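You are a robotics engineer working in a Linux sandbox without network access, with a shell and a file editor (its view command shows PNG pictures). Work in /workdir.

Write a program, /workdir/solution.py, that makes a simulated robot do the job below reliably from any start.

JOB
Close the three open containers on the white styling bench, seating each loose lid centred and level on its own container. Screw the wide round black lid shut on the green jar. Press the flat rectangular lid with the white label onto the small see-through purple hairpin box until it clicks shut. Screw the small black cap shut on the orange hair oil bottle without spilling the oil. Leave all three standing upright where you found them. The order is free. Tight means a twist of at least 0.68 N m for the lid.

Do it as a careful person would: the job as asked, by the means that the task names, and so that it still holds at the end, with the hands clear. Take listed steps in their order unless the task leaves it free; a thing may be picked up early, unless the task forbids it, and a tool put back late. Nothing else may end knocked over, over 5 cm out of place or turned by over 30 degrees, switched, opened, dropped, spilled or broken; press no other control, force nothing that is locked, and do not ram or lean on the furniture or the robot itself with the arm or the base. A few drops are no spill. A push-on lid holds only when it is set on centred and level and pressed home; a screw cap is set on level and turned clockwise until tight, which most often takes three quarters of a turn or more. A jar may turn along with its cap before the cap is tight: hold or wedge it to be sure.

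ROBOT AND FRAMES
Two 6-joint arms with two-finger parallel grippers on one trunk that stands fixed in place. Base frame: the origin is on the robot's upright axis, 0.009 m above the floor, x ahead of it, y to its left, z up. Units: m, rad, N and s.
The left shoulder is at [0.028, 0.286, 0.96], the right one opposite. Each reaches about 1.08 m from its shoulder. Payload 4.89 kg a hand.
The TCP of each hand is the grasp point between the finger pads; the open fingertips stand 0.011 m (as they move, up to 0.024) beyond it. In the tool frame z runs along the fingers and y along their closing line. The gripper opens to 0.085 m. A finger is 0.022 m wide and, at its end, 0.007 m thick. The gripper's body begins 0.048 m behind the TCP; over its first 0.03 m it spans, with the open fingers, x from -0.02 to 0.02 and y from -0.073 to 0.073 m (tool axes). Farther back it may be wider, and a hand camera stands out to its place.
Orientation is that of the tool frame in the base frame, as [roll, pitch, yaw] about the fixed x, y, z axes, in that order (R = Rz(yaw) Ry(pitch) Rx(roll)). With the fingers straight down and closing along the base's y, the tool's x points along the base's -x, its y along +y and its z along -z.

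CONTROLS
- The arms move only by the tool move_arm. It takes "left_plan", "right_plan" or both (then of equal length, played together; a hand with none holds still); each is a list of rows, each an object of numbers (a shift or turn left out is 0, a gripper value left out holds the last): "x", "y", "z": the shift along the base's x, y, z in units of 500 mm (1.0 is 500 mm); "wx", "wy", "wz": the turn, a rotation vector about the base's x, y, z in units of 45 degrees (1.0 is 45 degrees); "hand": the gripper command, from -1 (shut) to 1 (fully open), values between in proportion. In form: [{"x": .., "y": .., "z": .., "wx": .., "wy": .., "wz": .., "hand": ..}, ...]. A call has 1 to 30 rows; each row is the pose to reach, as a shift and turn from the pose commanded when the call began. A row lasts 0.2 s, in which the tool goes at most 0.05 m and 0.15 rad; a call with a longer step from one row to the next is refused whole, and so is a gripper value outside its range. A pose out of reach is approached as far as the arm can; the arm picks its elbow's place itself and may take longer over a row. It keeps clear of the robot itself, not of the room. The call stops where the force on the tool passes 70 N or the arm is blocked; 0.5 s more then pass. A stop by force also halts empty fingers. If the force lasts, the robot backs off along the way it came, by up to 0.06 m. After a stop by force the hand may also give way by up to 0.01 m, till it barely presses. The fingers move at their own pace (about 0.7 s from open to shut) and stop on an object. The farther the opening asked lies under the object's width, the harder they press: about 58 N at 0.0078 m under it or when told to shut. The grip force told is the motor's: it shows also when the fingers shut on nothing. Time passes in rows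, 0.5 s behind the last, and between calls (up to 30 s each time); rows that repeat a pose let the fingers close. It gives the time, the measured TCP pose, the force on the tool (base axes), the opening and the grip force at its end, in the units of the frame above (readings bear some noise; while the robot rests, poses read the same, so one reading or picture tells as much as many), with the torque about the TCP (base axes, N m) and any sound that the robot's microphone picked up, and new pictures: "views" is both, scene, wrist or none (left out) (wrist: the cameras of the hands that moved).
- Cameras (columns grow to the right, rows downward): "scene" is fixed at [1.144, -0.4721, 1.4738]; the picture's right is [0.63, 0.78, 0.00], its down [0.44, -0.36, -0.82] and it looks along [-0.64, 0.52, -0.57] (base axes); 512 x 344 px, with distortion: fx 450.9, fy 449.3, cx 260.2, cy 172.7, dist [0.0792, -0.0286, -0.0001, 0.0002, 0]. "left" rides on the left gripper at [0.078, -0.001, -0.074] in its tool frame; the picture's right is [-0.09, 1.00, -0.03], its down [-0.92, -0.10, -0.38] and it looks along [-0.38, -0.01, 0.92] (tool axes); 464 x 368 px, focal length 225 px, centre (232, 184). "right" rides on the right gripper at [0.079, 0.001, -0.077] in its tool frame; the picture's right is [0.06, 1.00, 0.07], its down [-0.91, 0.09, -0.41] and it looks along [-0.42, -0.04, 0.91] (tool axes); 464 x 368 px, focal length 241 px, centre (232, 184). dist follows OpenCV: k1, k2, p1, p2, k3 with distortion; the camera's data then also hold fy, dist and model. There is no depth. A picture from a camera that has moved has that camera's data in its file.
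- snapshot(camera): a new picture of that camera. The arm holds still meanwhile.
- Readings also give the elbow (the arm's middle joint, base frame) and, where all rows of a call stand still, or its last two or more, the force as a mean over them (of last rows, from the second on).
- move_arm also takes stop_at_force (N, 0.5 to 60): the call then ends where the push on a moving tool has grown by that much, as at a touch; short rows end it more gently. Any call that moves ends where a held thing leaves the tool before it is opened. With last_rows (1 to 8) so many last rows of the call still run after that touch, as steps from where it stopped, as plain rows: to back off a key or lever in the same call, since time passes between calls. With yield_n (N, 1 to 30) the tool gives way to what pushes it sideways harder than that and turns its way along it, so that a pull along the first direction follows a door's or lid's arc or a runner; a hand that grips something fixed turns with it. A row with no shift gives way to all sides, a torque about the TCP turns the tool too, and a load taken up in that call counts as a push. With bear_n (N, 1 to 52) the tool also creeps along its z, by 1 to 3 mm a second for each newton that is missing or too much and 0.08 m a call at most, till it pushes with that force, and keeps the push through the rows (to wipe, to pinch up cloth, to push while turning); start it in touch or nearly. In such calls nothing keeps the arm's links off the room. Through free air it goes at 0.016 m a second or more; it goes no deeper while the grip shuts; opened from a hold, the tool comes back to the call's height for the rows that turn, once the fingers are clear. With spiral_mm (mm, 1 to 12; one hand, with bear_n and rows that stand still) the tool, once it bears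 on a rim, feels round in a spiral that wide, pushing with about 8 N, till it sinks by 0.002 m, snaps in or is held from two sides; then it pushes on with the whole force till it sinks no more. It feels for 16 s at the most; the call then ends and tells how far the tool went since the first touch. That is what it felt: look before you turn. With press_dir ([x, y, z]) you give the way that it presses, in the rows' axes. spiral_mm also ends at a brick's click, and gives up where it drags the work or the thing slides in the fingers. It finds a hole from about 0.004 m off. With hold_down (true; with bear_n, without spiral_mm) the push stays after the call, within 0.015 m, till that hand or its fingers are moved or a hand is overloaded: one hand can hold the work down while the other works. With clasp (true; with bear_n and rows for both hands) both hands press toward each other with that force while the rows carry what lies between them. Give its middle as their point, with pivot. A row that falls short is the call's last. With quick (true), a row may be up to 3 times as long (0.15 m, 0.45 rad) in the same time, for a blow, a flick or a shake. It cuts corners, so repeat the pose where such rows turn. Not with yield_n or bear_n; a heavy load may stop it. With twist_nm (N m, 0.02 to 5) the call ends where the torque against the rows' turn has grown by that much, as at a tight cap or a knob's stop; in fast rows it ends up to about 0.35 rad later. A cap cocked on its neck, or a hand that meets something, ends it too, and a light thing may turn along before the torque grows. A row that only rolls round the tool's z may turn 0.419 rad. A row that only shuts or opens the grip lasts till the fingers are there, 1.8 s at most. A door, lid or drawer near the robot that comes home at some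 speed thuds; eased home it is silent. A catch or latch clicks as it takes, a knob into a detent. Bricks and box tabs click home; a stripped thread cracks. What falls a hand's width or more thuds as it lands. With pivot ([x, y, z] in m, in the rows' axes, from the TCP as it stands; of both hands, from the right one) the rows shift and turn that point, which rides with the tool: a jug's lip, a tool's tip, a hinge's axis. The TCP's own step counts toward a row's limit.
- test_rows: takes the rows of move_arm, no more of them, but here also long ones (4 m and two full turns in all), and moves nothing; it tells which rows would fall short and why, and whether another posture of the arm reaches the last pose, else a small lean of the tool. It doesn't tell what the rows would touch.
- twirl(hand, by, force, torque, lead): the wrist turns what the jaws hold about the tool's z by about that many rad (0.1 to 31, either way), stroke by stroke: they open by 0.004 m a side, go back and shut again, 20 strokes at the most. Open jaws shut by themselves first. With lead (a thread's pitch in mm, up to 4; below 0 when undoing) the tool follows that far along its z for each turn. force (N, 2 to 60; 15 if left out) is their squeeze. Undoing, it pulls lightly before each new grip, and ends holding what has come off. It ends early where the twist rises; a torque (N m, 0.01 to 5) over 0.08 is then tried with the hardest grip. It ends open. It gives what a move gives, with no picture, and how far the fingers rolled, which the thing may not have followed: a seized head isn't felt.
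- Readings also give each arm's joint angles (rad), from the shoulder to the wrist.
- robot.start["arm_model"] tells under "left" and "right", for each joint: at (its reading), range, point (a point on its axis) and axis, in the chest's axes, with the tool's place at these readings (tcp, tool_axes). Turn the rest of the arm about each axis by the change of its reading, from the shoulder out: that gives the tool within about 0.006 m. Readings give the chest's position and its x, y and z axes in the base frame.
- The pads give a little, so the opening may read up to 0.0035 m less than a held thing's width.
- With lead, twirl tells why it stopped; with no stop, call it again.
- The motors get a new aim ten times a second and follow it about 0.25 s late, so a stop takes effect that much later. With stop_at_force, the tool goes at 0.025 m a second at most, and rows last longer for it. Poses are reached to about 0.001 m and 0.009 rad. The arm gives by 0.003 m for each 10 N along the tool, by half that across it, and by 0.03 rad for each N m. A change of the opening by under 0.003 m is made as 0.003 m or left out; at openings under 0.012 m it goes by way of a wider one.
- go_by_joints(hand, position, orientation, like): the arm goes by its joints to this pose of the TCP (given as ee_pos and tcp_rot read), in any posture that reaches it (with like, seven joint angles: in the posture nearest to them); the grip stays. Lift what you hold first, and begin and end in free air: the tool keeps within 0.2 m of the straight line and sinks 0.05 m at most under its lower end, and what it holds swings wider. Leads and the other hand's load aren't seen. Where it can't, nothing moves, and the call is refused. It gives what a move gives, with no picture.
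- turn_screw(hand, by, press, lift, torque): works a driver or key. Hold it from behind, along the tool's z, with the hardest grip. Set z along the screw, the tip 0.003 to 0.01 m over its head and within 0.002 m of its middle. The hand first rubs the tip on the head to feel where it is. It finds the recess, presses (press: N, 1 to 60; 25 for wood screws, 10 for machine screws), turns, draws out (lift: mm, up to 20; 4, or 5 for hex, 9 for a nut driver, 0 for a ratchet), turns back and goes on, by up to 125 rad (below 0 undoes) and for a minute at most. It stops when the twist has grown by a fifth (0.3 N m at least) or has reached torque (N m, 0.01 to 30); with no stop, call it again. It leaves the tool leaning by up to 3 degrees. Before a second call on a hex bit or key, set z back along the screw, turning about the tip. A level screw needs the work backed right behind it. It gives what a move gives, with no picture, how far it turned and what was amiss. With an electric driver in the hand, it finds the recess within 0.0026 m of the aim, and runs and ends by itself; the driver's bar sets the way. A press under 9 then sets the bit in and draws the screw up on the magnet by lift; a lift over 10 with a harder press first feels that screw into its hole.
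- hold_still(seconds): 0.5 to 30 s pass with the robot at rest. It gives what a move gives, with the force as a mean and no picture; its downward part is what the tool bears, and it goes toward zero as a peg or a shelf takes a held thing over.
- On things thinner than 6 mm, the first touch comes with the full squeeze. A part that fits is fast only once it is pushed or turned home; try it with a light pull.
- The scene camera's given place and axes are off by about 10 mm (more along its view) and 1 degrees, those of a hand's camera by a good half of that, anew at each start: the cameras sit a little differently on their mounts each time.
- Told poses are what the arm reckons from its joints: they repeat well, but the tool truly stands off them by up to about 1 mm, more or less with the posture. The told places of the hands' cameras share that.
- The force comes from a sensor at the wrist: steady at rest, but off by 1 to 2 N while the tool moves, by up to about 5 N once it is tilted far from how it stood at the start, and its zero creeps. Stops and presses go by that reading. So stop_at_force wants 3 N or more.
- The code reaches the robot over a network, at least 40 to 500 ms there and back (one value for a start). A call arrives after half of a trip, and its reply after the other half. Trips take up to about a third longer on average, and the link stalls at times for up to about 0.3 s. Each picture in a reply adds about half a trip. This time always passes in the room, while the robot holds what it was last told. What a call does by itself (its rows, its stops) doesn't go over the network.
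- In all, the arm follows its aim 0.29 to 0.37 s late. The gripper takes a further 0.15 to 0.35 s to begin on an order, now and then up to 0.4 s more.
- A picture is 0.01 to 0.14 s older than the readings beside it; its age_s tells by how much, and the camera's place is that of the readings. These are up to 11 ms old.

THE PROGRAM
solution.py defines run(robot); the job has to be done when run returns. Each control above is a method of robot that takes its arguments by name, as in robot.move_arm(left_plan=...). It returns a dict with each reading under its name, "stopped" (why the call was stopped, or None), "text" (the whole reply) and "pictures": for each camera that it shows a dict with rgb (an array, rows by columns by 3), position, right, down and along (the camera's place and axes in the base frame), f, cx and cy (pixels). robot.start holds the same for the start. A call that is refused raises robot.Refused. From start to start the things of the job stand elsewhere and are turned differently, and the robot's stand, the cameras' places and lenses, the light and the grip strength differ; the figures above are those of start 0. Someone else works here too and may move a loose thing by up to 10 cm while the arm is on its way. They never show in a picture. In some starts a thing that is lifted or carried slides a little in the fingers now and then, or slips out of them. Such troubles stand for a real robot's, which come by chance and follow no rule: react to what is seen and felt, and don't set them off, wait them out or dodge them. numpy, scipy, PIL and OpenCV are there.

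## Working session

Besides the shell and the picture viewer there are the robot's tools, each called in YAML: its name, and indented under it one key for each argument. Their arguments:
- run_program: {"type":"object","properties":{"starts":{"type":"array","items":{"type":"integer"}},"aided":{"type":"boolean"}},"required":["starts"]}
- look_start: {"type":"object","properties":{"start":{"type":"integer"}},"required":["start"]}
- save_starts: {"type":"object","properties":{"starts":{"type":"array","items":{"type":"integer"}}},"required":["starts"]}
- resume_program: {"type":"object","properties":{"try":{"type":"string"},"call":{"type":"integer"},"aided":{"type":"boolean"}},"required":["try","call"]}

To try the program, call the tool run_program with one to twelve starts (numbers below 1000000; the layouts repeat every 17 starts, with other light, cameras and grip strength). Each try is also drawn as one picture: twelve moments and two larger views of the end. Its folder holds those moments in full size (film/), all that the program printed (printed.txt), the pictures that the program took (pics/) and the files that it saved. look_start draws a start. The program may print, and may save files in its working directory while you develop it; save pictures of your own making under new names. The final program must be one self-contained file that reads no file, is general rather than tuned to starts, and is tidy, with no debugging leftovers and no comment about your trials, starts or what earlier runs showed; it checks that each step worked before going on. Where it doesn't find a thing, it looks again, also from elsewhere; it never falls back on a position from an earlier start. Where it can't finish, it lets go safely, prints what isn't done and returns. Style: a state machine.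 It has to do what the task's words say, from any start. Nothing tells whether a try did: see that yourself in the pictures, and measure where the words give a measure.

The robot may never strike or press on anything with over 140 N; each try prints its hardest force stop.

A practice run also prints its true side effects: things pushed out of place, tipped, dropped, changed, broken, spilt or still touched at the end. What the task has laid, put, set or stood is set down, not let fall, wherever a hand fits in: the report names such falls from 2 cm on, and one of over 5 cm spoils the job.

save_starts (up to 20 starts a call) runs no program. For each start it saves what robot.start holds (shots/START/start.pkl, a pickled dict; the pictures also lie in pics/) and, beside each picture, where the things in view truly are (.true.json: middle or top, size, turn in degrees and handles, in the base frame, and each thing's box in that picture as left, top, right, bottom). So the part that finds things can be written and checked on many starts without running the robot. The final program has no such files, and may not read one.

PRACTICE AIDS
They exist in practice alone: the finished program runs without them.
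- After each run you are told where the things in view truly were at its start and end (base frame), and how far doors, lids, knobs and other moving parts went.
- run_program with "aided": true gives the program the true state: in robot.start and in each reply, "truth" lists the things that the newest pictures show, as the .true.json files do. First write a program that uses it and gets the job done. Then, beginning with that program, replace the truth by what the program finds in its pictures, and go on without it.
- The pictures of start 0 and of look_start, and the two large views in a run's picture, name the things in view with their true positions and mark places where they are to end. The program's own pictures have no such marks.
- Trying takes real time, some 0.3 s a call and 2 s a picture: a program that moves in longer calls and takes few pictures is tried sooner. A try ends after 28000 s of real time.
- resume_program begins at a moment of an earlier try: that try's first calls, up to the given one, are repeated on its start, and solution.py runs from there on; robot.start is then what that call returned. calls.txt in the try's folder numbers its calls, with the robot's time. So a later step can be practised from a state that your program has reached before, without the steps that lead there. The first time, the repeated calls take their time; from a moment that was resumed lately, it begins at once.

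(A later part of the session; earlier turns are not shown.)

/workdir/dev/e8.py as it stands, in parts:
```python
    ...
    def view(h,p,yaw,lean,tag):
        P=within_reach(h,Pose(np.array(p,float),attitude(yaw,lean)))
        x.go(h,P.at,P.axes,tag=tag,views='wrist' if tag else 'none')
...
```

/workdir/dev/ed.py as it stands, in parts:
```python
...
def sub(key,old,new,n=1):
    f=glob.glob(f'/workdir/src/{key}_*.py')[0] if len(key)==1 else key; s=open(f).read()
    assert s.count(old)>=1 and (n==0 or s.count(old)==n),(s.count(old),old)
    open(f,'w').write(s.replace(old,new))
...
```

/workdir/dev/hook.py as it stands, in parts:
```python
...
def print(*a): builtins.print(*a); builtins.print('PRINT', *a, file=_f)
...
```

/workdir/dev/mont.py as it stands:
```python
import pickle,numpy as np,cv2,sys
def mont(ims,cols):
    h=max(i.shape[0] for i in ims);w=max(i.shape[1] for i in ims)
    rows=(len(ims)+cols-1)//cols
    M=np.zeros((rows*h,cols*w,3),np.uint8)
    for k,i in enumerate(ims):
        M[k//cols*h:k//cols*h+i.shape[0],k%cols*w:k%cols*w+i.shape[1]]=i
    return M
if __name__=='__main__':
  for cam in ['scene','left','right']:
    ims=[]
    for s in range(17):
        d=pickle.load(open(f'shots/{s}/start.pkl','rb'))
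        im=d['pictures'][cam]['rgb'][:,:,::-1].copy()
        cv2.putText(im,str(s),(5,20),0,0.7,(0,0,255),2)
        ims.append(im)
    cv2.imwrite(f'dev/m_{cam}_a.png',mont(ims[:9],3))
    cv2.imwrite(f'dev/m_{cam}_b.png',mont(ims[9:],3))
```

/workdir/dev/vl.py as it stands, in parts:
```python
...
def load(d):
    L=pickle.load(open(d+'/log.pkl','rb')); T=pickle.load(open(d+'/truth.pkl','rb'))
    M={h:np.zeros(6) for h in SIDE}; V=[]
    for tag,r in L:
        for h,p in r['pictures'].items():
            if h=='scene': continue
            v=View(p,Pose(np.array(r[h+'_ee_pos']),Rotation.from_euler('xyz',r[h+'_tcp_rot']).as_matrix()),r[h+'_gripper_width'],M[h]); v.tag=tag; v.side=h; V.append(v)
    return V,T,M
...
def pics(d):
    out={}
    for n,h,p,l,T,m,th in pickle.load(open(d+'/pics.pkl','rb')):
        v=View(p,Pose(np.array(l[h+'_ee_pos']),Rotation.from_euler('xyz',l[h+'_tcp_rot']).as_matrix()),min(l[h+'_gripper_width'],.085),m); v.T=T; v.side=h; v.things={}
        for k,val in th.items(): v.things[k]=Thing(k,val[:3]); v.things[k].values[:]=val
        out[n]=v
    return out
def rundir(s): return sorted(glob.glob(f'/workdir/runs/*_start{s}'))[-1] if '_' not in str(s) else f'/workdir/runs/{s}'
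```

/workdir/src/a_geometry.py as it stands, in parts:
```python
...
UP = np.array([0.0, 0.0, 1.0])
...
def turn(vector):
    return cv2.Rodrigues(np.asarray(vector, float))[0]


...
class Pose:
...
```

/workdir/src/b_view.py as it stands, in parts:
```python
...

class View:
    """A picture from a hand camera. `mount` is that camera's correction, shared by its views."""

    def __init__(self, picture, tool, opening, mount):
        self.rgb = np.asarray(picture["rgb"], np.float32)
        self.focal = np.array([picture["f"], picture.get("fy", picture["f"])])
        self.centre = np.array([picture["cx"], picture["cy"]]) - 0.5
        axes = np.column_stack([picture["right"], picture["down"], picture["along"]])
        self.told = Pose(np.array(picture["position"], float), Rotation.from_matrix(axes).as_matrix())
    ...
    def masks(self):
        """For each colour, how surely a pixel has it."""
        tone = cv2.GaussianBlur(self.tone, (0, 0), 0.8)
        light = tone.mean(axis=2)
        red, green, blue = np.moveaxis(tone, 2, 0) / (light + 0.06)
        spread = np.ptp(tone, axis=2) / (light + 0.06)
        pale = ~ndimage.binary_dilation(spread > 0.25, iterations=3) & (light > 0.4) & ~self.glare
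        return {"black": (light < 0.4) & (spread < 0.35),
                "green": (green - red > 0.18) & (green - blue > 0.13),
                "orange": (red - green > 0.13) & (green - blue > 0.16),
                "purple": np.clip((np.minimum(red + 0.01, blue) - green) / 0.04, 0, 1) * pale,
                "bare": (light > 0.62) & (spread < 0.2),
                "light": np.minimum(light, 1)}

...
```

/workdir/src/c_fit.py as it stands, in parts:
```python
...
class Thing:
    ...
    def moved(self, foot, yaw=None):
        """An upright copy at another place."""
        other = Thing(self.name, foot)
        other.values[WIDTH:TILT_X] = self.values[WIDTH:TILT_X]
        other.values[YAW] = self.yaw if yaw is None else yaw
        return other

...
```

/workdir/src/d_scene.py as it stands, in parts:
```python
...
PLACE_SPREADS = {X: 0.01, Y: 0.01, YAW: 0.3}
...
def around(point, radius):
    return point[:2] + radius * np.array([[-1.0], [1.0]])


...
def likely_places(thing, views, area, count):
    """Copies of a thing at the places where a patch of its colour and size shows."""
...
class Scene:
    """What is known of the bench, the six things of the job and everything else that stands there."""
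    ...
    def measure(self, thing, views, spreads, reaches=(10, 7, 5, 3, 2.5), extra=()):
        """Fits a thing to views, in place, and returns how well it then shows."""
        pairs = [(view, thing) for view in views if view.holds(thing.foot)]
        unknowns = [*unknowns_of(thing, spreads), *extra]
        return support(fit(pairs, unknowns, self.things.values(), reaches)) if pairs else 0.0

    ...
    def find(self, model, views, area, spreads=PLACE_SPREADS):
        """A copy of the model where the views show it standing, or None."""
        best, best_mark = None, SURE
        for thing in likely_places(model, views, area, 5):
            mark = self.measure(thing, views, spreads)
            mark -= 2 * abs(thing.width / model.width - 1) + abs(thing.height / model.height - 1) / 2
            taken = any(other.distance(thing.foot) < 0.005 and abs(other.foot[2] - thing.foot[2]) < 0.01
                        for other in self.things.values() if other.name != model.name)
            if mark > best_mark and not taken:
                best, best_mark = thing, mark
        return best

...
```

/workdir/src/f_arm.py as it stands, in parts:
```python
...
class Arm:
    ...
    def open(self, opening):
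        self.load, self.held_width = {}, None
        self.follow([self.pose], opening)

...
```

```bash
cd /workdir && cat src/g_job.py; cat dev/hook.py dev/mk.sh dev/o.sh dev/show.py dev/ed.py
```

```text
# --------------------------------------------------------------------------
# Skills: looking at, taking, carrying and setting down things
# --------------------------------------------------------------------------

# Viewpoints of the left hand as (x, y, yaw, lean); the right hand takes their mirror images.
FIRST_LOOKS = ((0.72, 0.25, -1.3, 0.25), (0.72, 0.25, -0.2, 0.45))
TOUR = ((0.70, 0.60, 0, 0.2), (0.86, 0.56, -1.5, 0), (0.86, 0.30, -1.5, 0), (0.84, 0.04, -1.5, 0),
        (0.70, 0.00, 0, 0.3), (0.82, 0.12, 1.3, 0), (0.86, 0.44, 1.5, 0), (0.72, 0.30, 0, 0.2))
FIRST_LOOK_HEIGHT = 1.24


class Skills:
    def __init__(self, robot):
        self.link, self.scene = Link(robot), Scene()
        self.planner = Planner(self.scene)
        self.arms = {side: Arm(self.link, side, self.scene.mounts[side]) for side in SIDE}
        self.recent = []  # the views in which a thing was last located

    things = property(lambda self: self.scene.things)

    @staticmethod
    def parking_pose(side, z):
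        return Pose(np.array([0.54, 0.48 * SIDE[side], z]), attitude(0.0))

    def look_round(self, stops, z, shift=0.0):
        """Views from a row of viewpoints at one height, with one hand after the other."""
        views = []
        for side, arm in self.arms.items():
            for x, y, yaw, lean in stops:
                pose = Pose(np.array([x, (y + shift) * SIDE[side], z]), attitude(yaw * SIDE[side], lean))
                arm.go(within_reach(side, pose), 0.04, FULL_OPENING)
                views.append(arm.look())
            arm.go(self.parking_pose(side, z), 0.04)
        return views

    def travel(self, arm, goal, opening=None, but=(), low=False):
        """Takes a hand to a pose by a free way, after getting the other one out of the way if that is idle."""
        other = self.arms[OTHER[arm.side]]
        if other.held_width is None:
            self.park(other)
        load = [np.column_stack([frame.to_base(self.things[name].frame().to_local(spheres[:, :3])), spheres[:, 3]])
                for name, frame in arm.load.items() for spheres in [self.things[name].spheres()]]
        arm.go_through(self.planner.route(arm.side, arm.pose, goal, max(arm.opening, opening or 0.0), load,
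                                          [*but, *arm.load], low))
        if opening is not None and abs(opening - arm.opening) > 0.002:
            arm.open(opening)

    def park(self, arm):
        goal = self.parking_pose(arm.side, self.scene.level + 0.27)
        if length(arm.pose.at - goal.at) > 0.06:
            arm.go_through(self.planner.route(arm.side, arm.pose, goal, arm.opening))

    def nearest_arm(self, thing):
        return min(self.arms.values(), key=lambda arm: length(thing.foot - arm_base(arm.side)))

    def touch_bench(self):
        """The height of the bench, felt at a free spot among the things."""
        middle = np.mean([thing.foot for thing in self.things.values()], axis=0)
        arm = self.arms["left" if middle[1] > 0 else "right"]
        spots = grid(around(middle, 0.15), 0.02, self.scene.level + fingertip(0.0)).reshape(-1, 3)
        poses = Pose(spots, attitude(0.0))
        room = np.minimum(self.scene.clearance(arm_spheres(arm.side, poses, 0.0)), 0.04)
        room = np.minimum(room, self.scene.edge.to_local(spots)[:, 0]) * reaches(arm.side, poses.raised(HOVER))
        pose = Pose(spots[np.argmax(room - 0.01 * np.linalg.norm(spots - middle, axis=1))], poses.axes)
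        arm.open(0.0)
        self.travel(arm, pose.raised(HOVER))
        touched = arm.land(pose, 0.012)
        felt = arm.pose.at[2] - fingertip(0.0)
        arm.go(pose.raised(HOVER))
        return felt if touched and abs(felt - self.scene.level) < 0.008 else self.scene.level

    def places_of(self, name):
        """Models of a thing for each place where it may now be, with the area to search for it."""
        thing = self.things[name]
        places = [(thing.moved([*thing.foot[:2], self.scene.level]), around(thing.foot, 0.22))]
        for container in (self.things[other] for other, lid in LID_OF.items() if lid == name):
            places.append((thing.moved(container.top - 0.4 * thing.height * UP), around(container.foot, 0.13)))
        return places[::-1] if self.scene.is_on(thing) else places

    def locate(self, name, arm):
        """Looks at a thing from above, following it if it has moved, and returns it as it now stands."""
        tried = []
        for _ in range(4):
            expected, views = self.things[name], []
            for pose in sorted(self.planner.viewpoints(arm.side, expected, tried),
                               key=lambda pose: abs(pose.yaw - arm.pose.yaw)):
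                self.travel(arm, pose, FULL_OPENING)
                views.append(arm.look())
            tried += views
            thing = self.search(name, views) or self.search(name, tried)
            if thing:
                self.things[name], self.recent = thing, views
                if length((thing.foot - expected.foot)[:2]) < 0.04:
                    self.follow_neighbours(name, views)
                    return thing
                tried = []
        raise Lost(name)

    def search(self, name, views):
        for model, area in self.places_of(name):
            spreads = {**PLACE_SPREADS, FOOT: 0.01} if self.scene.is_on(model) else PLACE_SPREADS
            thing = self.scene.find(model, views, area, spreads)
            if thing and abs(thing.foot[2] - model.foot[2]) < 0.013:
                return thing
        return None

    def follow_neighbours(self, name, views):
        """Notes the new place of any other thing that the views show to have been moved."""
        for other in list(self.things.values()):
            if other.name == name or self.scene.is_on(self.things[LID_OF.get(other.name, other.name)]):
                continue
            if self.scene.measure(other.moved(other.foot), views, PLACE_SPREADS) < SURE:
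                self.things[other.name] = self.scene.find(other, views, around(other.foot, 0.14)) or other

    def confirm(self, name, arm):
        """A last, close look at a thing just located."""
        view, known = arm.look(), self.things[name]
        thing = known.moved(known.foot)
        if self.scene.measure(thing, [view], PLACE_SPREADS) < 0.4 or length(thing.foot - known.foot) > 0.005:
            raise Setback(f"the {name} is no longer where it was")
        self.scene.refine(thing, self.recent + [view])
        self.things[name] = thing
        return thing

    def take(self, names, grasp):
        """Grips the last of some stacked things, which has just been located with the same hand."""
        arm, thing = self.arms[grasp.side], self.things[names[-1]]
        opening, width = opening_for(thing, grasp.yaw), handle_width(thing, grasp.yaw)
        arm.open(opening)
        self.travel(arm, grasp.on(thing).raised(HOVER), but=names)
        thing = self.confirm(thing.name, arm)
        pose = grasp.on(thing)
        if thing.name == "box lid" and not self.scene.is_on(thing):
            sunk = fingertip(width) - fingertip(opening) + 0.001
            if not arm.land(pose.raised(-sunk), 0.006) or abs(arm.pose.at[2] + sunk - pose.at[2]) > 0.003:
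                raise Setback("the fingers did not reach the bench beside the box lid")
            arm.go(arm.pose.raised(sunk))
        else:
            brink = pose.raised(HANDLES[thing.name][1] * thing.height + 0.002)
            touched = arm.feel(brink, 0.005)
            if not touched:
                arm.settle(brink)
            if touched or arm.feel(pose, 0.004):
                raise Setback(f"the fingers met something on their way round the {thing.name}")
        arm.grip(width, 0.006 if thing.kind.colour == "purple" else FULL_OPENING)
        before = thing.foot
        sizes = {WIDTH: 0.001, HEIGHT: 0.0003, LONG_SIDE: 0.02}
        mark = self.scene.measure(thing, [arm.look()], {X: 0.001, Y: 0.001, YAW: 0.03, **sizes})
        note("gripped", mark, (thing.foot - before) * 1e3, arm.pose.to_local(thing.foot) * 1e3, thing.width * 1e3)
        for name in names:
            self.things[name].values[[X, Y]] = thing.foot[:2]
            arm.load[name] = arm.pose.relative(self.things[name].frame())

    def check_load(self, arm):
        """Looks at how the gripped thing sits in the fingers, notes it if it has slid, and returns the view."""
        name = list(arm.load)[-1]
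        if not arm.holds:
            raise Setback(f"the {name} has slipped out of the fingers")
        view, expected = arm.look(), arm.pose.carrying(arm.load[name])
        thing = self.things[name].placed(expected)
        as_taken = self.scene.measure(thing, [view], {}, ())
        spreads = {X: 0.004, Y: 0.004, FOOT: 0.006, YAW: 0.05, TILT_X: 0.05, TILT_Y: 0.05}
        as_fitted = self.scene.measure(thing, [view], spreads, (22, 22, 16, 12, 8, 5, 3, 2.5))
        note("load", name, as_taken, as_fitted, (thing.foot - expected.at) @ arm.pose.axes * 1e3, np.degrees(thing.tilt))
        found = thing.frame() if as_fitted > max(SURE, as_taken + 0.2) else expected
        arm.load = {other: arm.pose.relative(found.carrying(arm.load[name].relative(frame)))
                    for other, frame in arm.load.items()}
        for other, frame in arm.load.items():
            self.things[other] = self.things[other].placed(arm.pose.carrying(frame))
        return view

    def set_down(self, arm, lowest):
        """Lowers what a hand carries until the frame of its `lowest` thing stands, and lets go."""
        height = arm.pose.to_base(arm.load[lowest].at)[2] - self.scene.level
        if not arm.feel(arm.pose.raised(-height - 0.02), 0.0015):
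            raise Setback(f"the {lowest} did not come to stand on the bench")
        self.let_go(arm)

    def let_go(self, arm):
        for name, frame in arm.load.items():
            thing = self.things[name].placed(arm.pose.carrying(frame))
            self.things[name] = thing.moved(thing.foot)
        arm.open(min(FULL_OPENING, arm.opening + 0.014))
        arm.go(within_reach(arm.side, arm.pose.raised(HOVER)), 0.015)

    def carry(self, names, stations):
        """Carries stacked things, just located, low over the bench to the best of some stations."""
        grasp, station, way = self.planner.carriage([self.things[name] for name in names], stations)
        arm, start = self.arms[grasp.side], self.things[names[0]].foot
        if self.recent[0].mount is not arm.mount:
            self.locate(names[-1], arm)
        if length((self.things[names[-1]].foot - start)[:2]) > 0.006:
            raise Setback(f"the {names[0]} has been moved")
        self.take(names, grasp)
        way = ndimage.uniform_filter1d(np.array(way), 3, axis=0, mode="nearest")
        way = np.vstack([LIFTS[0] * UP, way, station.foot - self.things[names[0]].foot + LIFTS[0] * UP])
        way[-1, 2] = LIFTS[0]
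        arm.go_through([arm.pose.shifted(shift) for shift in way])
        self.check_load(arm)
        self.set_down(arm, names[0])
        return station


class Lost(Setback):
    """A thing is not near the place where it was."""


# --------------------------------------------------------------------------
# The job, as a state machine: each state is a method that returns the next
# --------------------------------------------------------------------------

TIGHT = 0.68  # N m
TWISTS = {"jar": 1.3, "bottle": 1.0}  # N m
PRESS_FORCES = (15, 30, 42, 52)  # N
SETBACKS_ALLOWED = 8  # for each container


class Job(Skills):
    def __init__(self, robot):
        super().__init__(robot)
        self.homes = {}  # where the containers that have been carried off were found
        self.closed = set()
        self.setbacks = dict.fromkeys([None, *LID_OF], 0)
        self.name = None  # of the container in work
        self.turner = self.holder = self.laying = None

    container = property(lambda self: self.things[self.name])
    lid = property(lambda self: self.things[LID_OF[self.name]])

    def run(self):
        state = self.survey
        while state:
            try:
                note("STATE", state.__name__, self.name)
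                state = state()
            except Setback as setback:
                print(f"setback: {setback}")
                self.setbacks[self.name] += 1
                state = self.recover
                if DEV_STOP: break
        self.report()

    def survey(self):
        """Finds the bench and the things on it."""
        for shift in (0.0, 0.1, -0.08):
            first = self.look_round(FIRST_LOOKS, FIRST_LOOK_HEIGHT, shift)
            jar = rough_jar(first)
            views = first + self.look_round(TOUR, jar.foot[2] + 0.26 if jar else FIRST_LOOK_HEIGHT, shift)
            missing = self.scene.map_out(views)
            if not missing:
                self.scene.calibrate(views, self.touch_bench())
                return self.choose
        print(f"not found: {', '.join(missing)}")
        return None

    def choose(self):
        """Picks the container to work on."""
        for self.name in LID_OF:
            if self.name not in self.closed:
                return self.fetch_box_lid if self.name == "box" else self.bring_to_edge
            if self.name in self.homes:
                return self.take_home
        return self.stand_clear

    def stand_clear(self):
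        for arm in self.arms.values():
            self.park(arm)
        return None

    def recover(self):
        return None

    def report(self):
        print("closed", self.closed, "away", list(self.homes))

    # ---- the box

    def fetch_box_lid(self):
        transfer = self.planner.lid_transfer(self.lid, self.container)
        if transfer is None:
            raise Setback("the box lid cannot be taken to the box")
        arm = self.turner = self.arms[transfer[0].side]
        box = self.locate("box", arm)
        self.locate("box lid", arm)
        take, self.laying = self.planner.lid_transfer(self.lid, box)
        self.take(["box lid"], take)
        return self.lay_box_lid

    def lay_box_lid(self):
        arm, box = self.turner, self.container
        self.travel(arm, self.laying.on(self.lid.moved(box.top, box.yaw)).raised(LID_HOVER), low=True)
        seen = box.moved(box.foot)
        mark = self.scene.measure(seen, [self.check_load(arm)], PLACE_SPREADS)
        note("box under lid", mark, (seen.foot - box.foot) * 1e3)
        box = self.things["box"] = seen
        yaw = self.lid.yaw + wrap(box.yaw - self.lid.yaw, np.pi)
        pose = self.lid.moved(box.top, yaw).frame().holding(arm.load["box lid"])
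        if not arm.land(pose.raised(0.002), 0.012):
            raise Setback("the box lid did not come to lie on the box")
        note("lay depth", (arm.pose.at - pose.at) * 1e3)
        self.let_go(arm)
        return self.press_box_lid

    def press_box_lid(self):
        arm = self.turner
        seen = self.lid.moved(self.lid.foot)
        note("lid on box", self.scene.measure(seen, [arm.look()], PLACE_SPREADS), (seen.foot - self.container.top) * 1e3)
        arm.open(0.0)
        pose = Pose(self.container.top + self.lid.height * UP, arm.pose.axes).backed(fingertip(0.0))
        if not arm.land(pose.raised(0.005), 0.008):
            raise Setback("the box lid does not lie on the box")
        note("press depth", (arm.pose.at - pose.at) * 1e3)
        for force in PRESS_FORCES:
            arm.bear(force, press_dir=[0, 0, -1])
            if any("snap" in sound or "click" in sound for sound in self.link.sounds):
                self.closed.add("box")
                break
        arm.go(pose.raised(HOVER))
        if "box" not in self.closed:
            raise Setback("the box lid did not click")
        return self.choose

    # ---- the jar and the bottle

    def bring_to_edge(self):
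        stations = self.planner.stations(self.container, self.lid)
        grasp = self.planner.carriage([self.container], stations)[0]
        container = self.locate(self.name, self.arms[grasp.side])
        stations = self.planner.stations(container, self.lid)
        here = [station for station in stations if length(station.foot - container.foot) < 1e-6]
        if here:
            station = min(here, key=lambda station: station.cost)
        else:
            self.homes.setdefault(self.name, container.foot)
            station = self.carry([self.name], stations)
        self.turner, self.holder = self.arms[station.turner], self.arms[OTHER[station.turner]]
        return self.hold_container

    def hold_container(self):
        arm = self.holder
        container = self.locate(self.name, arm)
        pose = self.planner.holding_pose(container)
        snug = container.width > FULL_OPENING - 0.008
        first = pose.raised(container.foot[2] + 0.78 * container.height + FINGER_HALF_WIDTH - pose.at[2]) if snug else pose
        self.travel(arm, first.backed(0.1))
        arm.settle(first.backed(container.radius + 0.02))
        if arm.feel(first, 0.004):
            raise Setback(f"the hand met something on its way round the {self.name}")
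        if snug:
            arm.grip(handle_width(container))
            arm.open(FULL_OPENING)
            if arm.feel(pose):
                raise Setback(f"the hand does not fit round the {self.name}")
        arm.grip(container.width - 0.001)
        return self.fetch_lid

    def fetch_lid(self):
        arm = self.turner
        self.locate(self.name, arm)
        self.locate(self.lid.name, arm)
        grasps = self.planner.grasps(self.lid, [arm.side], beside=arm_spheres(self.holder.side, self.holder.pose, self.holder.opening))
        self.take([self.lid.name], grasps[0])
        return self.seat_lid

    def seat_lid(self):
        arm, container, name = self.turner, self.container, self.lid.name
        self.travel(arm, self.lid.moved(container.top).frame().holding(arm.load[name]).raised(LID_HOVER), low=True)
        self.check_load(arm)
        pose = self.lid.moved(container.top).frame().holding(arm.load[name])
        if not arm.land(pose, self.lid.height + 0.008):
            raise Setback(f"the {name} did not meet the {self.name}")
        note("seat depth", (arm.pose.at - pose.at) * 1e3)
        if pose.at[2] - arm.pose.at[2] < 0.35 * self.lid.height:
            arm.bear(10, spiral_mm=5)
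            note("spiral depth", (arm.pose.at - pose.at) * 1e3)
        if pose.at[2] - arm.pose.at[2] < 0.35 * self.lid.height:
            raise Setback(f"the {name} did not sink onto the {self.name}")
        return self.tighten_lid

    def tighten_lid(self):
        arm = self.turner
        for _ in range(2):
            reply = self.link.call("twirl", hand=arm.side, by=7.0, force=30, torque=0.5, lead=4)
            if reply["stopped"]:
                break
        arm.load = {}
        arm.grip(self.lid.width)
        slack = arm.reading("ft_torque")[2]
        for _ in range(15):
            twist = arm.reading("ft_torque")[2] - slack
            if twist > 0.92 * TWISTS[self.name]:
                break
            arm.go(Pose(arm.pose.at, turn(-max(0.01, (TWISTS[self.name] - twist) / 17) * UP) @ arm.pose.axes))
        self.things[self.lid.name] = self.lid.moved(self.container.top - 0.75 * self.lid.height * UP)
        self.let_go(arm)
        seen = self.lid.moved(self.lid.foot)
        note("closed lid", self.scene.measure(seen, [arm.look()], {FOOT: .01, X: .001, Y: .001}), (seen.top - self.container.top) * 1e3)
        self.closed.add(self.name)
        return self.release_container

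    def release_container(self):
        arm = self.holder
        arm.open(FULL_OPENING)
        arm.go(arm.pose.backed(0.1), 0.008)
        return self.choose

    def take_home(self):
        station = Station(self.homes[self.name], 0.0)
        grasp = self.planner.carriage([self.container, self.lid], [station])[0]
        lid = self.locate(self.lid.name, self.arms[grasp.side])
        self.things[self.name] = self.container.moved([*lid.foot[:2], self.scene.level])
        self.carry([self.name, lid.name], [station])
        del self.homes[self.name]
        return self.choose


def run(robot):
    Job(robot).run()


# ---------------- development hook
import builtins, pickle, time, traceback
DEV_STOP = True
_f = open('out.txt', 'w', buffering=1)
def _s(a):
    if isinstance(a, (np.ndarray, list, tuple)) and len(a) and not isinstance(a[0], str): return '(' + ' '.join(f'{x:.1f}' for x in a) + ')'
    return f'{a:.2f}' if isinstance(a, (float, np.floating)) else str(a)
def note(*a): builtins.print(' ', *map(_s, a), file=_f)
def print(*a): builtins.print(*a); builtins.print('PRINT', *a, file=_f)
_N = {'hair clay jar': 'jar', 'hair oil bottle': 'bottle', 'hairpin box': 'box', 'hairpin box lid': 'box lid'}
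class _Proxy:
    def __init__(s, r): s.r = r; s.start = r.start; s.Refused = r.Refused; s.n = 0; s.T = {}; s.last = dict(r.start); s.pics = []; s.job = None
    def __getattr__(s, name):
        def f(**k):
            s.n += 1
            rep = getattr(s.r, name)(**k); s.last.update(rep); l = s.last
            h = k.get('hand') or k.get('camera') or ('left' if 'left_plan' in k else 'right')
            if name == 'snapshot':
                tr = rep.get('truth') or []; tr = tr if isinstance(tr, list) else tr.get('things', []); ch = []
                for t in tr:
                    n = _N.get(t['name']) or (t['name'] == 'lid' and ('jar lid' if max(t['size']) > .05 else 'cap')) or (t['name'] == 'brush pot' and 'pot')
                    if n:
                        d = f"{n}[{t['centre'][0]*1e3:.0f} {t['centre'][1]*1e3:.0f} {t['foot_top_z'][0]*1e3:.0f}-{t['foot_top_z'][1]*1e3:.0f} y{t['yaw']:.0f} t{t['tilt']:.0f}]"
                        if s.T.get(n, (0,))[0] != d: ch.append(d)
                        s.T[n] = (d, t)
                builtins.print(f'#{s.n} look {h[0]}', *(['TRUE'] + ch if ch else []), file=_f)
                s.pics.append((s.n, h, rep['pictures'][h], {a: b for a, b in l.items() if a.startswith(h)}, {n: t[1] for n, t in s.T.items()}, s.job.scene.mounts[h].copy(), {n: t.values.copy() for n, t in s.job.things.items()}))
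            else:
                ex = [x[:110] for x in rep['text'].split('\n') if x and not x.startswith(('left_', 'right_', 'chest', 'clock', 'pictures', 'left joints', 'right joints'))]
                P = Pose(np.array(l[h + '_ee_pos']), Rotation.from_euler('xyz', l[h + '_tcp_rot']).as_matrix())
                o = ' '.join(f'{a}={b}' for a, b in k.items() if 'plan' not in a and a != 'hand')
                builtins.print(f"#{s.n} {name[:5]} {h[0]} n{len(k.get(h + '_plan', []))} {o} t={l['clock']:.0f} p{_s(P.at*1e3)} yaw{np.degrees(P.yaw):.0f} l{np.degrees(length(P.swing)):.1f} F{_s(l[h+'_ft_force'])} Tz{l[h+'_ft_torque'][2]:.2f} w{l[h+'_gripper_width']*1e3:.1f} g{l[h+'_grip_force']:.0f}", *ex, file=_f)
            return rep
        return f
def run(robot):
    p = _Proxy(robot); p.job = Job(p)
    try: p.job.run()
    except Exception: builtins.print('CRASH', traceback.format_exc(), file=_f); raise
    finally:
        sc = p.job.scene
        pickle.dump(p.pics, open('pics.pkl', 'wb'))
        if sc.room is not None: pickle.dump((sc.level, sc.edge.at, sc.edge_yaw, sc.edge_span, sc.voxels[:1, :1, :1], sc.room.astype(np.float16)), open('scene.pkl', 'wb'))
#!/bin/bash
cd /workdir; cat src/*.py dev/hook.py "$@" > solution.py; python3 -m pyflakes solution.py 2>/dev/null | head; python3 -c "import ast;ast.parse(open('solution.py').read())"
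#!/bin/bash
# o.sh START [from-call [to-call]]
d=$(ls -d /workdir/runs/*_start$1 | tail -1)
awk -v a=${2:-0} -v b=${3:-99999} '/^#/{n=substr($1,2)+0} n>=a&&n<=b' $d/out.txt | sed 's/stopped in row \([0-9]*\) ([a-z]* hand): the force on the tool changed.*/TOUCH row \1/; s/stop_at_force=4.0/feel/; s/move_ //' | cut -c1-330
from vl import *
ims=[]
for a in sys.argv[1:]:
    s,ns=a.split(':'); P=pics(rundir(s))
    for n in ns.split(','):
        v=P[int(n)]; im=np.ascontiguousarray(v.rgb.astype(np.uint8)[:,:,::-1])
        for t in v.things.values():
            if v.holds(t.foot): cv2.polylines(im,[cv2.convexHull(np.round(v.project(t.vertices())*16).astype(np.int32))],True,(255,255,0),1,cv2.LINE_AA,4)
        cv2.putText(im,f'{s} #{n}',(3,15),0,0.5,(0,0,255)); ims.append(im)
cv2.imwrite('/workdir/dev/a.png',mont(ims,min(3,len(ims))))
import glob
def sub(key,old,new,n=1):
    f=glob.glob(f'/workdir/src/{key}_*.py')[0] if len(key)==1 else key; s=open(f).read()
    assert s.count(old)>=1 and (n==0 or s.count(old)==n),(s.count(old),old)
    open(f,'w').write(s.replace(old,new))
def between(key,a,b,new):
    f=glob.glob(f'/workdir/src/{key}_*.py')[0] if len(key)==1 else key; s=open(f).read()
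    assert s.count(a)==1,(s.count(a),a); i=s.index(a); j=s.index(b,i) if b else len(s)
    open(f,'w').write(s[:i]+new+s[j:])
```

```bash
cd /workdir && cat dev/vl.py; cd dev && python3 show.py 10:89,91,93 && ./o.sh 10 80 95
```

```text
import pickle,sys,glob,time
sys.path.insert(0,'/workdir/dev')
from mont import mont
for f in sorted(glob.glob('/workdir/src/[a-e]_*.py')): exec(compile(open(f).read(),f,'exec'))
NAMES={'jar':'hair clay jar','bottle':'hair oil bottle','box':'hairpin box','box lid':'hairpin box lid','jar lid':'jarlid','cap':'cap'}
def load(d):
    L=pickle.load(open(d+'/log.pkl','rb')); T=pickle.load(open(d+'/truth.pkl','rb'))
    M={h:np.zeros(6) for h in SIDE}; V=[]
    for tag,r in L:
        for h,p in r['pictures'].items():
            if h=='scene': continue
            v=View(p,Pose(np.array(r[h+'_ee_pos']),Rotation.from_euler('xyz',r[h+'_tcp_rot']).as_matrix()),r[h+'_gripper_width'],M[h]); v.tag=tag; v.side=h; V.append(v)
    return V,T,M
def tthing(n,t):
    th=Thing(n,[*t['centre'][:2],t['foot_top_z'][0]],np.radians(t['yaw']) if 'box' in n else 0); return th
def err(th,t):
    e=f"{th.name}: d=({(th.foot[0]-t['centre'][0])*1e3:.1f},{(th.foot[1]-t['centre'][1])*1e3:.1f},{(th.foot[2]-t['foot_top_z'][0])*1e3:.1f}) w{(th.width-t['size'][1])*1e3:+.1f} top{(th.top[2]-t['foot_top_z'][1])*1e3:+.1f}"
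    if not th.is_round: e+=f" yaw{np.degrees(wrap(th.yaw-np.radians(t['yaw']),np.pi)):+.1f} L{(th.width*th.values[LONG_SIDE]-t['size'][0])*1e3:+.1f}"
    return e
def crop(o,size=230):
    v=o.view; px=v.project(o.thing.vertices()); c=(px.min(0)+px.max(0))/2; r=np.ptp(px,axis=0).max()/2*1.3+4; k=size/2/r
    A=np.array([[k,0,size/2-k*c[0]],[0,k,size/2-k*c[1]]]); im=cv2.warpAffine(v.rgb.astype(np.uint8)[:,:,::-1],A,(size,size),flags=cv2.INTER_CUBIC)
    f=lambda p:np.round(((p-c)*k+size/2)*16).astype(np.int32)
    cv2.polylines(im,[cv2.convexHull(f(px))],True,(255,255,0),1,cv2.LINE_AA,4)
    for p in f(o.edge): cv2.circle(im,tuple(int(a) for a in p),14,(0,0,255),-1,cv2.LINE_AA,4)
    cv2.putText(im,f'{o.support():.2f} {o.in_view:.2f}',(2,12),0,0.45,(255,0,0)); return im
RUNS={int(d.split('start')[1])%17:d for d in glob.glob('/workdir/runs/01[12]_start*')}
def true_things(T):
    th={}
    for n in NAMES:
        t=T[NAMES[n]]; a=tthing(n,t); a.values[WIDTH]=t['size'][1]; a.values[HEIGHT]=t['size'][2]
        if 'box' in n: a.values[LONG_SIDE]=t['size'][0]/t['size'][1]
        th[n]=a
    return th
def calibrated(s):
    V,T,M=load(RUNS[s]); th=true_things(T); R=[t for t in th.values() if t.is_round]
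    U=[Unknown([M[h]],i,[.006,.006,.012,.012,.012,.012][i]) for h in M for i in range(6)]
    for t in R: U+=unknowns_of(t,{X:.0004,Y:.0004,WIDTH:.002})
    fit([(v,t) for v in V for t in R],U,R,(12,12,10,8,6,4,3,2.5,2.5))
    return V,T,M,true_things(T)
DBG=[]
RUNS2={int(d.split('start')[1])%17:d for d in glob.glob('/workdir/runs/013_start*')}
def scene_of(s):
    sc=Scene(); sc.things,sc.level,sc.edge,sc.edge_span,sc.voxels,sc.room,T=pickle.load(open(f'/tmp/scene{s}.pkl','rb')); sc.edge_yaw=np.arctan2(sc.edge.axes[1,0],sc.edge.axes[0,0]); return sc
def pics(d):
    out={}
    for n,h,p,l,T,m,th in pickle.load(open(d+'/pics.pkl','rb')):
        v=View(p,Pose(np.array(l[h+'_ee_pos']),Rotation.from_euler('xyz',l[h+'_tcp_rot']).as_matrix()),min(l[h+'_gripper_width'],.085),m); v.T=T; v.side=h; v.things={}
        for k,val in th.items(): v.things[k]=Thing(k,val[:3]); v.things[k].values[:]=val
        out[n]=v
    return out
def rundir(s): return sorted(glob.glob(f'/workdir/runs/*_start{s}'))[-1] if '_' not in str(s) else f'/workdir/runs/{s}'
#80 r n2  t=164 p(782.3 -310.3 879.6) yaw62 l0.8 F(0.1 0.2 0.1) Tz0.00 w0.0 g48
#81 r n2  t=165 p(782.4 -310.3 878.2) yaw62 l0.8 F(0.1 0.4 0.1) Tz0.00 w0.0 g48
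#82 r n9 feel t=167 p(783.0 -310.4 874.8) yaw62 l0.8 F(0.1 -0.3 1.0) Tz-0.01 w0.0 g56 TOUCH row 6
  press depth (0.4 0.0 6.2)
#83 r n5 bear_n=15 press_dir=[0, 0, -1] t=169 p(783.4 -310.0 874.1) yaw62 l0.7 F(-0.7 -1.1 13.4) Tz-0.01 w0.0 g56
#84 r n5 bear_n=30 press_dir=[0, 0, -1] t=171 p(783.5 -310.1 873.0) yaw62 l0.9 F(-4.6 -1.6 31.1) Tz0.01 w0.0 g56 heard: snap
#85 r n3  t=173 p(781.5 -310.1 898.1) yaw62 l0.9 F(0.5 0.0 -0.8) Tz0.00 w0.0 g48
#86 r n2  t=174 p(782.8 -310.8 913.5) yaw62 l0.9 F(0.4 -0.1 -0.7) Tz-0.04 w0.0 g48
  STATE choose box
  STATE bring_to_edge jar
#87 r n15  t=179 p(836.0 -59.1 1016.7) yaw77 l0.3 F(-0.3 -0.1 -0.5) Tz-0.01 w0.0 g49
#88 r n1  t=180 p(836.1 -59.4 1016.6) yaw77 l0.3 F(0.2 0.0 -0.7) Tz-0.01 w85.3 g0
#89 look r TRUE box lid[781 -311 843-850 y-118 t0]
#90 r n25  t=187 p(836.4 -59.5 1016.9) yaw-103 l0.0 F(-0.2 0.0 -0.1) Tz-0.01 w85.3 g0
#91 look r
#92 r n9  t=190 p(836.7 -58.4 1017.2) yaw-52 l0.0 F(-0.1 0.2 -0.2) Tz0.00 w85.3 g0
#93 look r
#94 r n19  t=195 p(806.5 -74.0 1017.4) yaw78 l11.3 F(-0.2 0.5 -0.1) Tz0.00 w85.3 g0
#95 look r
```

View /workdir/dev/a.png

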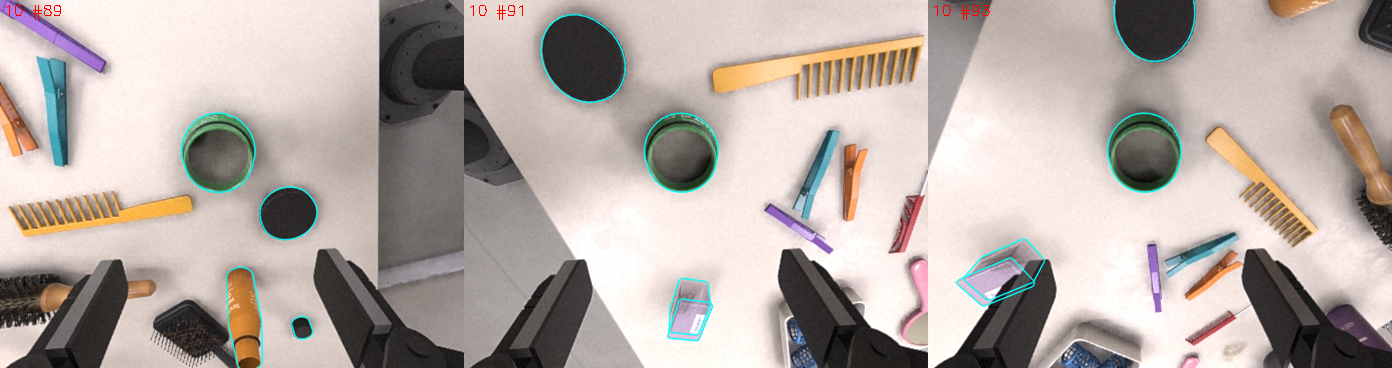

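```bash
cd /workdir/dev && cat >> vl.py <<'EOF'
def run_scene(s,view):
    d=rundir(s); level,at,yaw,span,v0,room=pickle.load(open(d+'/scene.pkl','rb'))
    sc=Scene(); sc.level,sc.edge,sc.edge_yaw,sc.edge_span,sc.voxels,sc.room=level,Pose(at,turn(yaw*UP)),yaw,span,v0,room.astype(float)
    sc.things=dict(view.things); return sc
EOF
cat > t1.py <<'EOF'
from vl import *
P=pics(rundir(10)); V=[P[89],P[91]]; sc=run_scene(10,V[0]); j=sc.things['jar']
for t in likely_places(j,V,around(j.foot,.22),5): print((t.foot-j.foot)*1e3, sc.measure(t,V,PLACE_SPREADS),(t.foot-j.foot)*1e3)
t=j.moved(j.foot); print(sc.measure(t,V,PLACE_SPREADS),(t.foot-j.foot)*1e3)
cv2.imwrite('a.png',np.hstack([v.masks['green'].astype(np.uint8)*255 for v in V]))
EOF
python3 t1.py
```

```text
[ -1. -34.   0.] 0.2288745737021599 [ -2.52252069 -13.17574781   0.        ]
[ 5. 35.  0.] 0.03440566389268414 [ 5.55159835 36.41022422  0.        ]
0.8666666666666667 [0.32861982 0.12364053 0.        ]
```

View /workdir/dev/a.png

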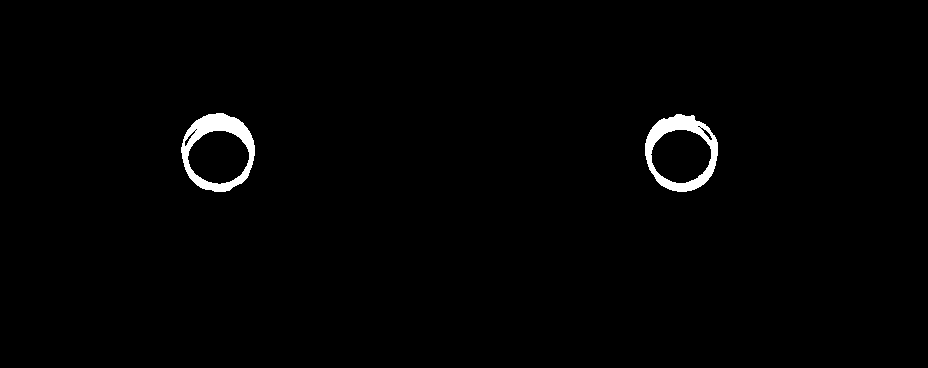

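```bash
cd /workdir/dev && cat > /tmp/e.py <<'EOF'
import sys; sys.path.insert(0,'/workdir/dev')
from ed import *
sub('b','''                "green": (green - red > 0.18) & (green - blue > 0.13),
                "orange": (red - green > 0.13) & (green - blue > 0.16),''','''                "green": filled((green - red > 0.18) & (green - blue > 0.13)),
                "orange": filled((red - green > 0.13) & (green - blue > 0.16)),''')
sub('b','''class View:''','''def filled(mask):
    return mask | ndimage.binary_fill_holes(ndimage.binary_closing(mask, iterations=2))


class View:''')
sub('d','''        for thing in likely_places(model, views, area, 5):''','''        for thing in [model.moved(model.foot), *likely_places(model, views, area, 5)]:''')
EOF
python3 /tmp/e.py && python3 t1.py && cat v8.py && time python3 v8.py | cut -c1-200 | tail -30
```

```text
[-1. -1.  0.] 0.8666666666666667 [0.35147073 0.1354547  0.        ]
0.8666666666666667 [0.32861982 0.12364053 0.        ]
from vl import *
for d in sorted(glob.glob('runs/01[123]_start*')):
    s=int(d.split('start')[1])%17
    V,T,M=load(d); th=true_things(T); tz=th['jar'].foot[2]; t0=time.time()
    S=[v for v in V if v.tag in('high','survey')]
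    a=rough_jar([v for v in V if v.tag in('high',)]) if '013' in d else None; b=rough_jar(S)
    sc=Scene(); sc.mounts=M; DBG.clear(); miss=sc.map_out(S)
    D=[sorted([x for x in p.split() if x[-1].isdigit()])[::-1][:2] for p in ' '.join(DBG).split('|')[1:]]
    print(f'{s} rough {a and round((a.foot[2]-tz)*1e3)} {(b.foot[2]-tz)*1e3:.0f} lvl {(sc.level-tz)*1e3:.1f}',miss,*['/'.join(x[2:] for x in p) for p in D],'maxerr',round(max(length((t.foot-th[n].foot)[:2])*1e3 for n,t in sc.things.items()),1))
    if not miss: pickle.dump((sc.things,sc.level,sc.edge,sc.edge_span,sc.voxels[:1,:1,:1],sc.room.astype(np.float32),T),open(f'/tmp/scene{s}.pkl','wb'))
real	0m0.294s
user	0m0.476s
sys	0m0.024s
```

```bash
cd /workdir && time python3 dev/v8.py | cut -c1-200 | tail -30; dev/mk.sh
```

```text
0 rough None 18 lvl 0.7 [] maxerr 0.9
1 rough None 22 lvl 0.1 [] maxerr 0.9
11 rough None 33 lvl 0.0 [] maxerr 0.6
14 rough None 25 lvl 0.5 [] maxerr 1.3
3 rough None 14 lvl -0.3 [] maxerr 0.8
5 rough None 7 lvl 0.4 [] maxerr 1.9
7 rough None 22 lvl 1.0 [] maxerr 0.7
9 rough None 8 lvl 0.5 [] maxerr 1.3
2 rough None 15 lvl 1.7 [] maxerr 0.5
4 rough None 17 lvl 0.5 [] maxerr 1.0
6 rough None 4 lvl -1.1 [] maxerr 1.7
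8 rough None 13 lvl 1.1 [] maxerr 1.5
10 rough None 9 lvl -0.5 [] maxerr 0.9
12 rough None 20 lvl 0.1 [] maxerr 1.3
13 rough None 24 lvl 2.3 [] maxerr 0.6
15 rough None 7 lvl 0.4 [] maxerr 0.6
16 rough None 24 lvl -0.2 ['box'] maxerr 1.0
1 rough 22 14 lvl 1.0 [] maxerr 1.3
2 rough 7 7 lvl -3.3 [] maxerr 0.4
3 rough 6 14 lvl -0.2 [] maxerr 1.3
4 rough 25 25 lvl 1.7 [] maxerr 0.7
5 rough -1 7 lvl 1.3 [] maxerr 0.8
9 rough 16 16 lvl -0.1 [] maxerr 0.8
11 rough -7 9 lvl 0.8 [] maxerr 1.3
13 rough 16 16 lvl -0.9 [] maxerr 1.0
16 rough 16 16 lvl 1.0 [] maxerr 1.4
real	1m38.209s
user	1m50.525s
sys	0m2.367s
```

run_program:
  starts: [10]
  aided: true

```text
start 10: the program ran to its end; ended at 593 s after 240 calls; force stops 0; side effects: none; picture: runs/016_start10/film.png
truly, at the start (base frame, m): hair clay jar middle [0.835, -0.058, 0.829], turned 149.0 degrees; hairpin box middle [0.782, -0.31, 0.823], turned 62.0 degrees; hair oil bottle middle [0.855, 0.156, 0.866], turned 50.0 degrees; hairpin box lid middle [0.748, -0.177, 0.806], turned -145.0 degrees; hairpin middle [0.772, -0.304, 0.808], turned 65.0 degrees; hairpin middle [0.782, -0.31, 0.808], turned 61.0 degrees; lid middle [0.769, 0.3, 0.813], turned -96.0 degrees; hairpin middle [0.792, -0.315, 0.808], turned 57.0 degrees
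truly, at the end (base frame, m): hair clay jar middle [0.837, -0.059, 0.829], turned 136.0 degrees; hairpin box middle [0.782, -0.31, 0.823], turned 62.0 degrees; hair oil bottle middle [0.856, 0.155, 0.866], turned 40.0 degrees; hairpin box lid middle [0.782, -0.31, 0.846], turned -118.0 degrees; hairpin middle [0.791, -0.316, 0.808], turned 57.0 degrees
truly, parts that move: teal straightener arm turns from -6 (shut) to 0 (open) degrees: -6 at the start, -6 to -6 on the way, -6 at the end; curling tong lever turns from 0 (shut) to 22 (open) degrees: -0 at the start, -0 to -0 on the way, -0 at the end; teal straightener switch turns from -10 (shut) to 10 (open) degrees: -10 at the start, -10 to -10 on the way, -10 at the end; brush drawer slides from 0 (shut) to 402 (open) mm: 0 at the start, 0 to 0 on the way, 0 at the end; teal clip jaw turns from 0 (shut) to 32 (open) degrees: -0 at the start, -0 to -0 on the way, -0 at the end; purple clip jaw turns from 0 (shut) to 32 (open) degrees: -0 at the start, -0 to -0 on the way, -0 at the end; orange clip jaw turns from 0 (shut) to 32 (open) degrees: -0 at the start, -0 to -0 on the way, -0 at the end; roller drawer slides from 0 (shut) to 402 (open) mm: 0 at the start, 0 to 0 on the way, 0 at the end
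closed {'bottle', 'box', 'jar'} away []
```

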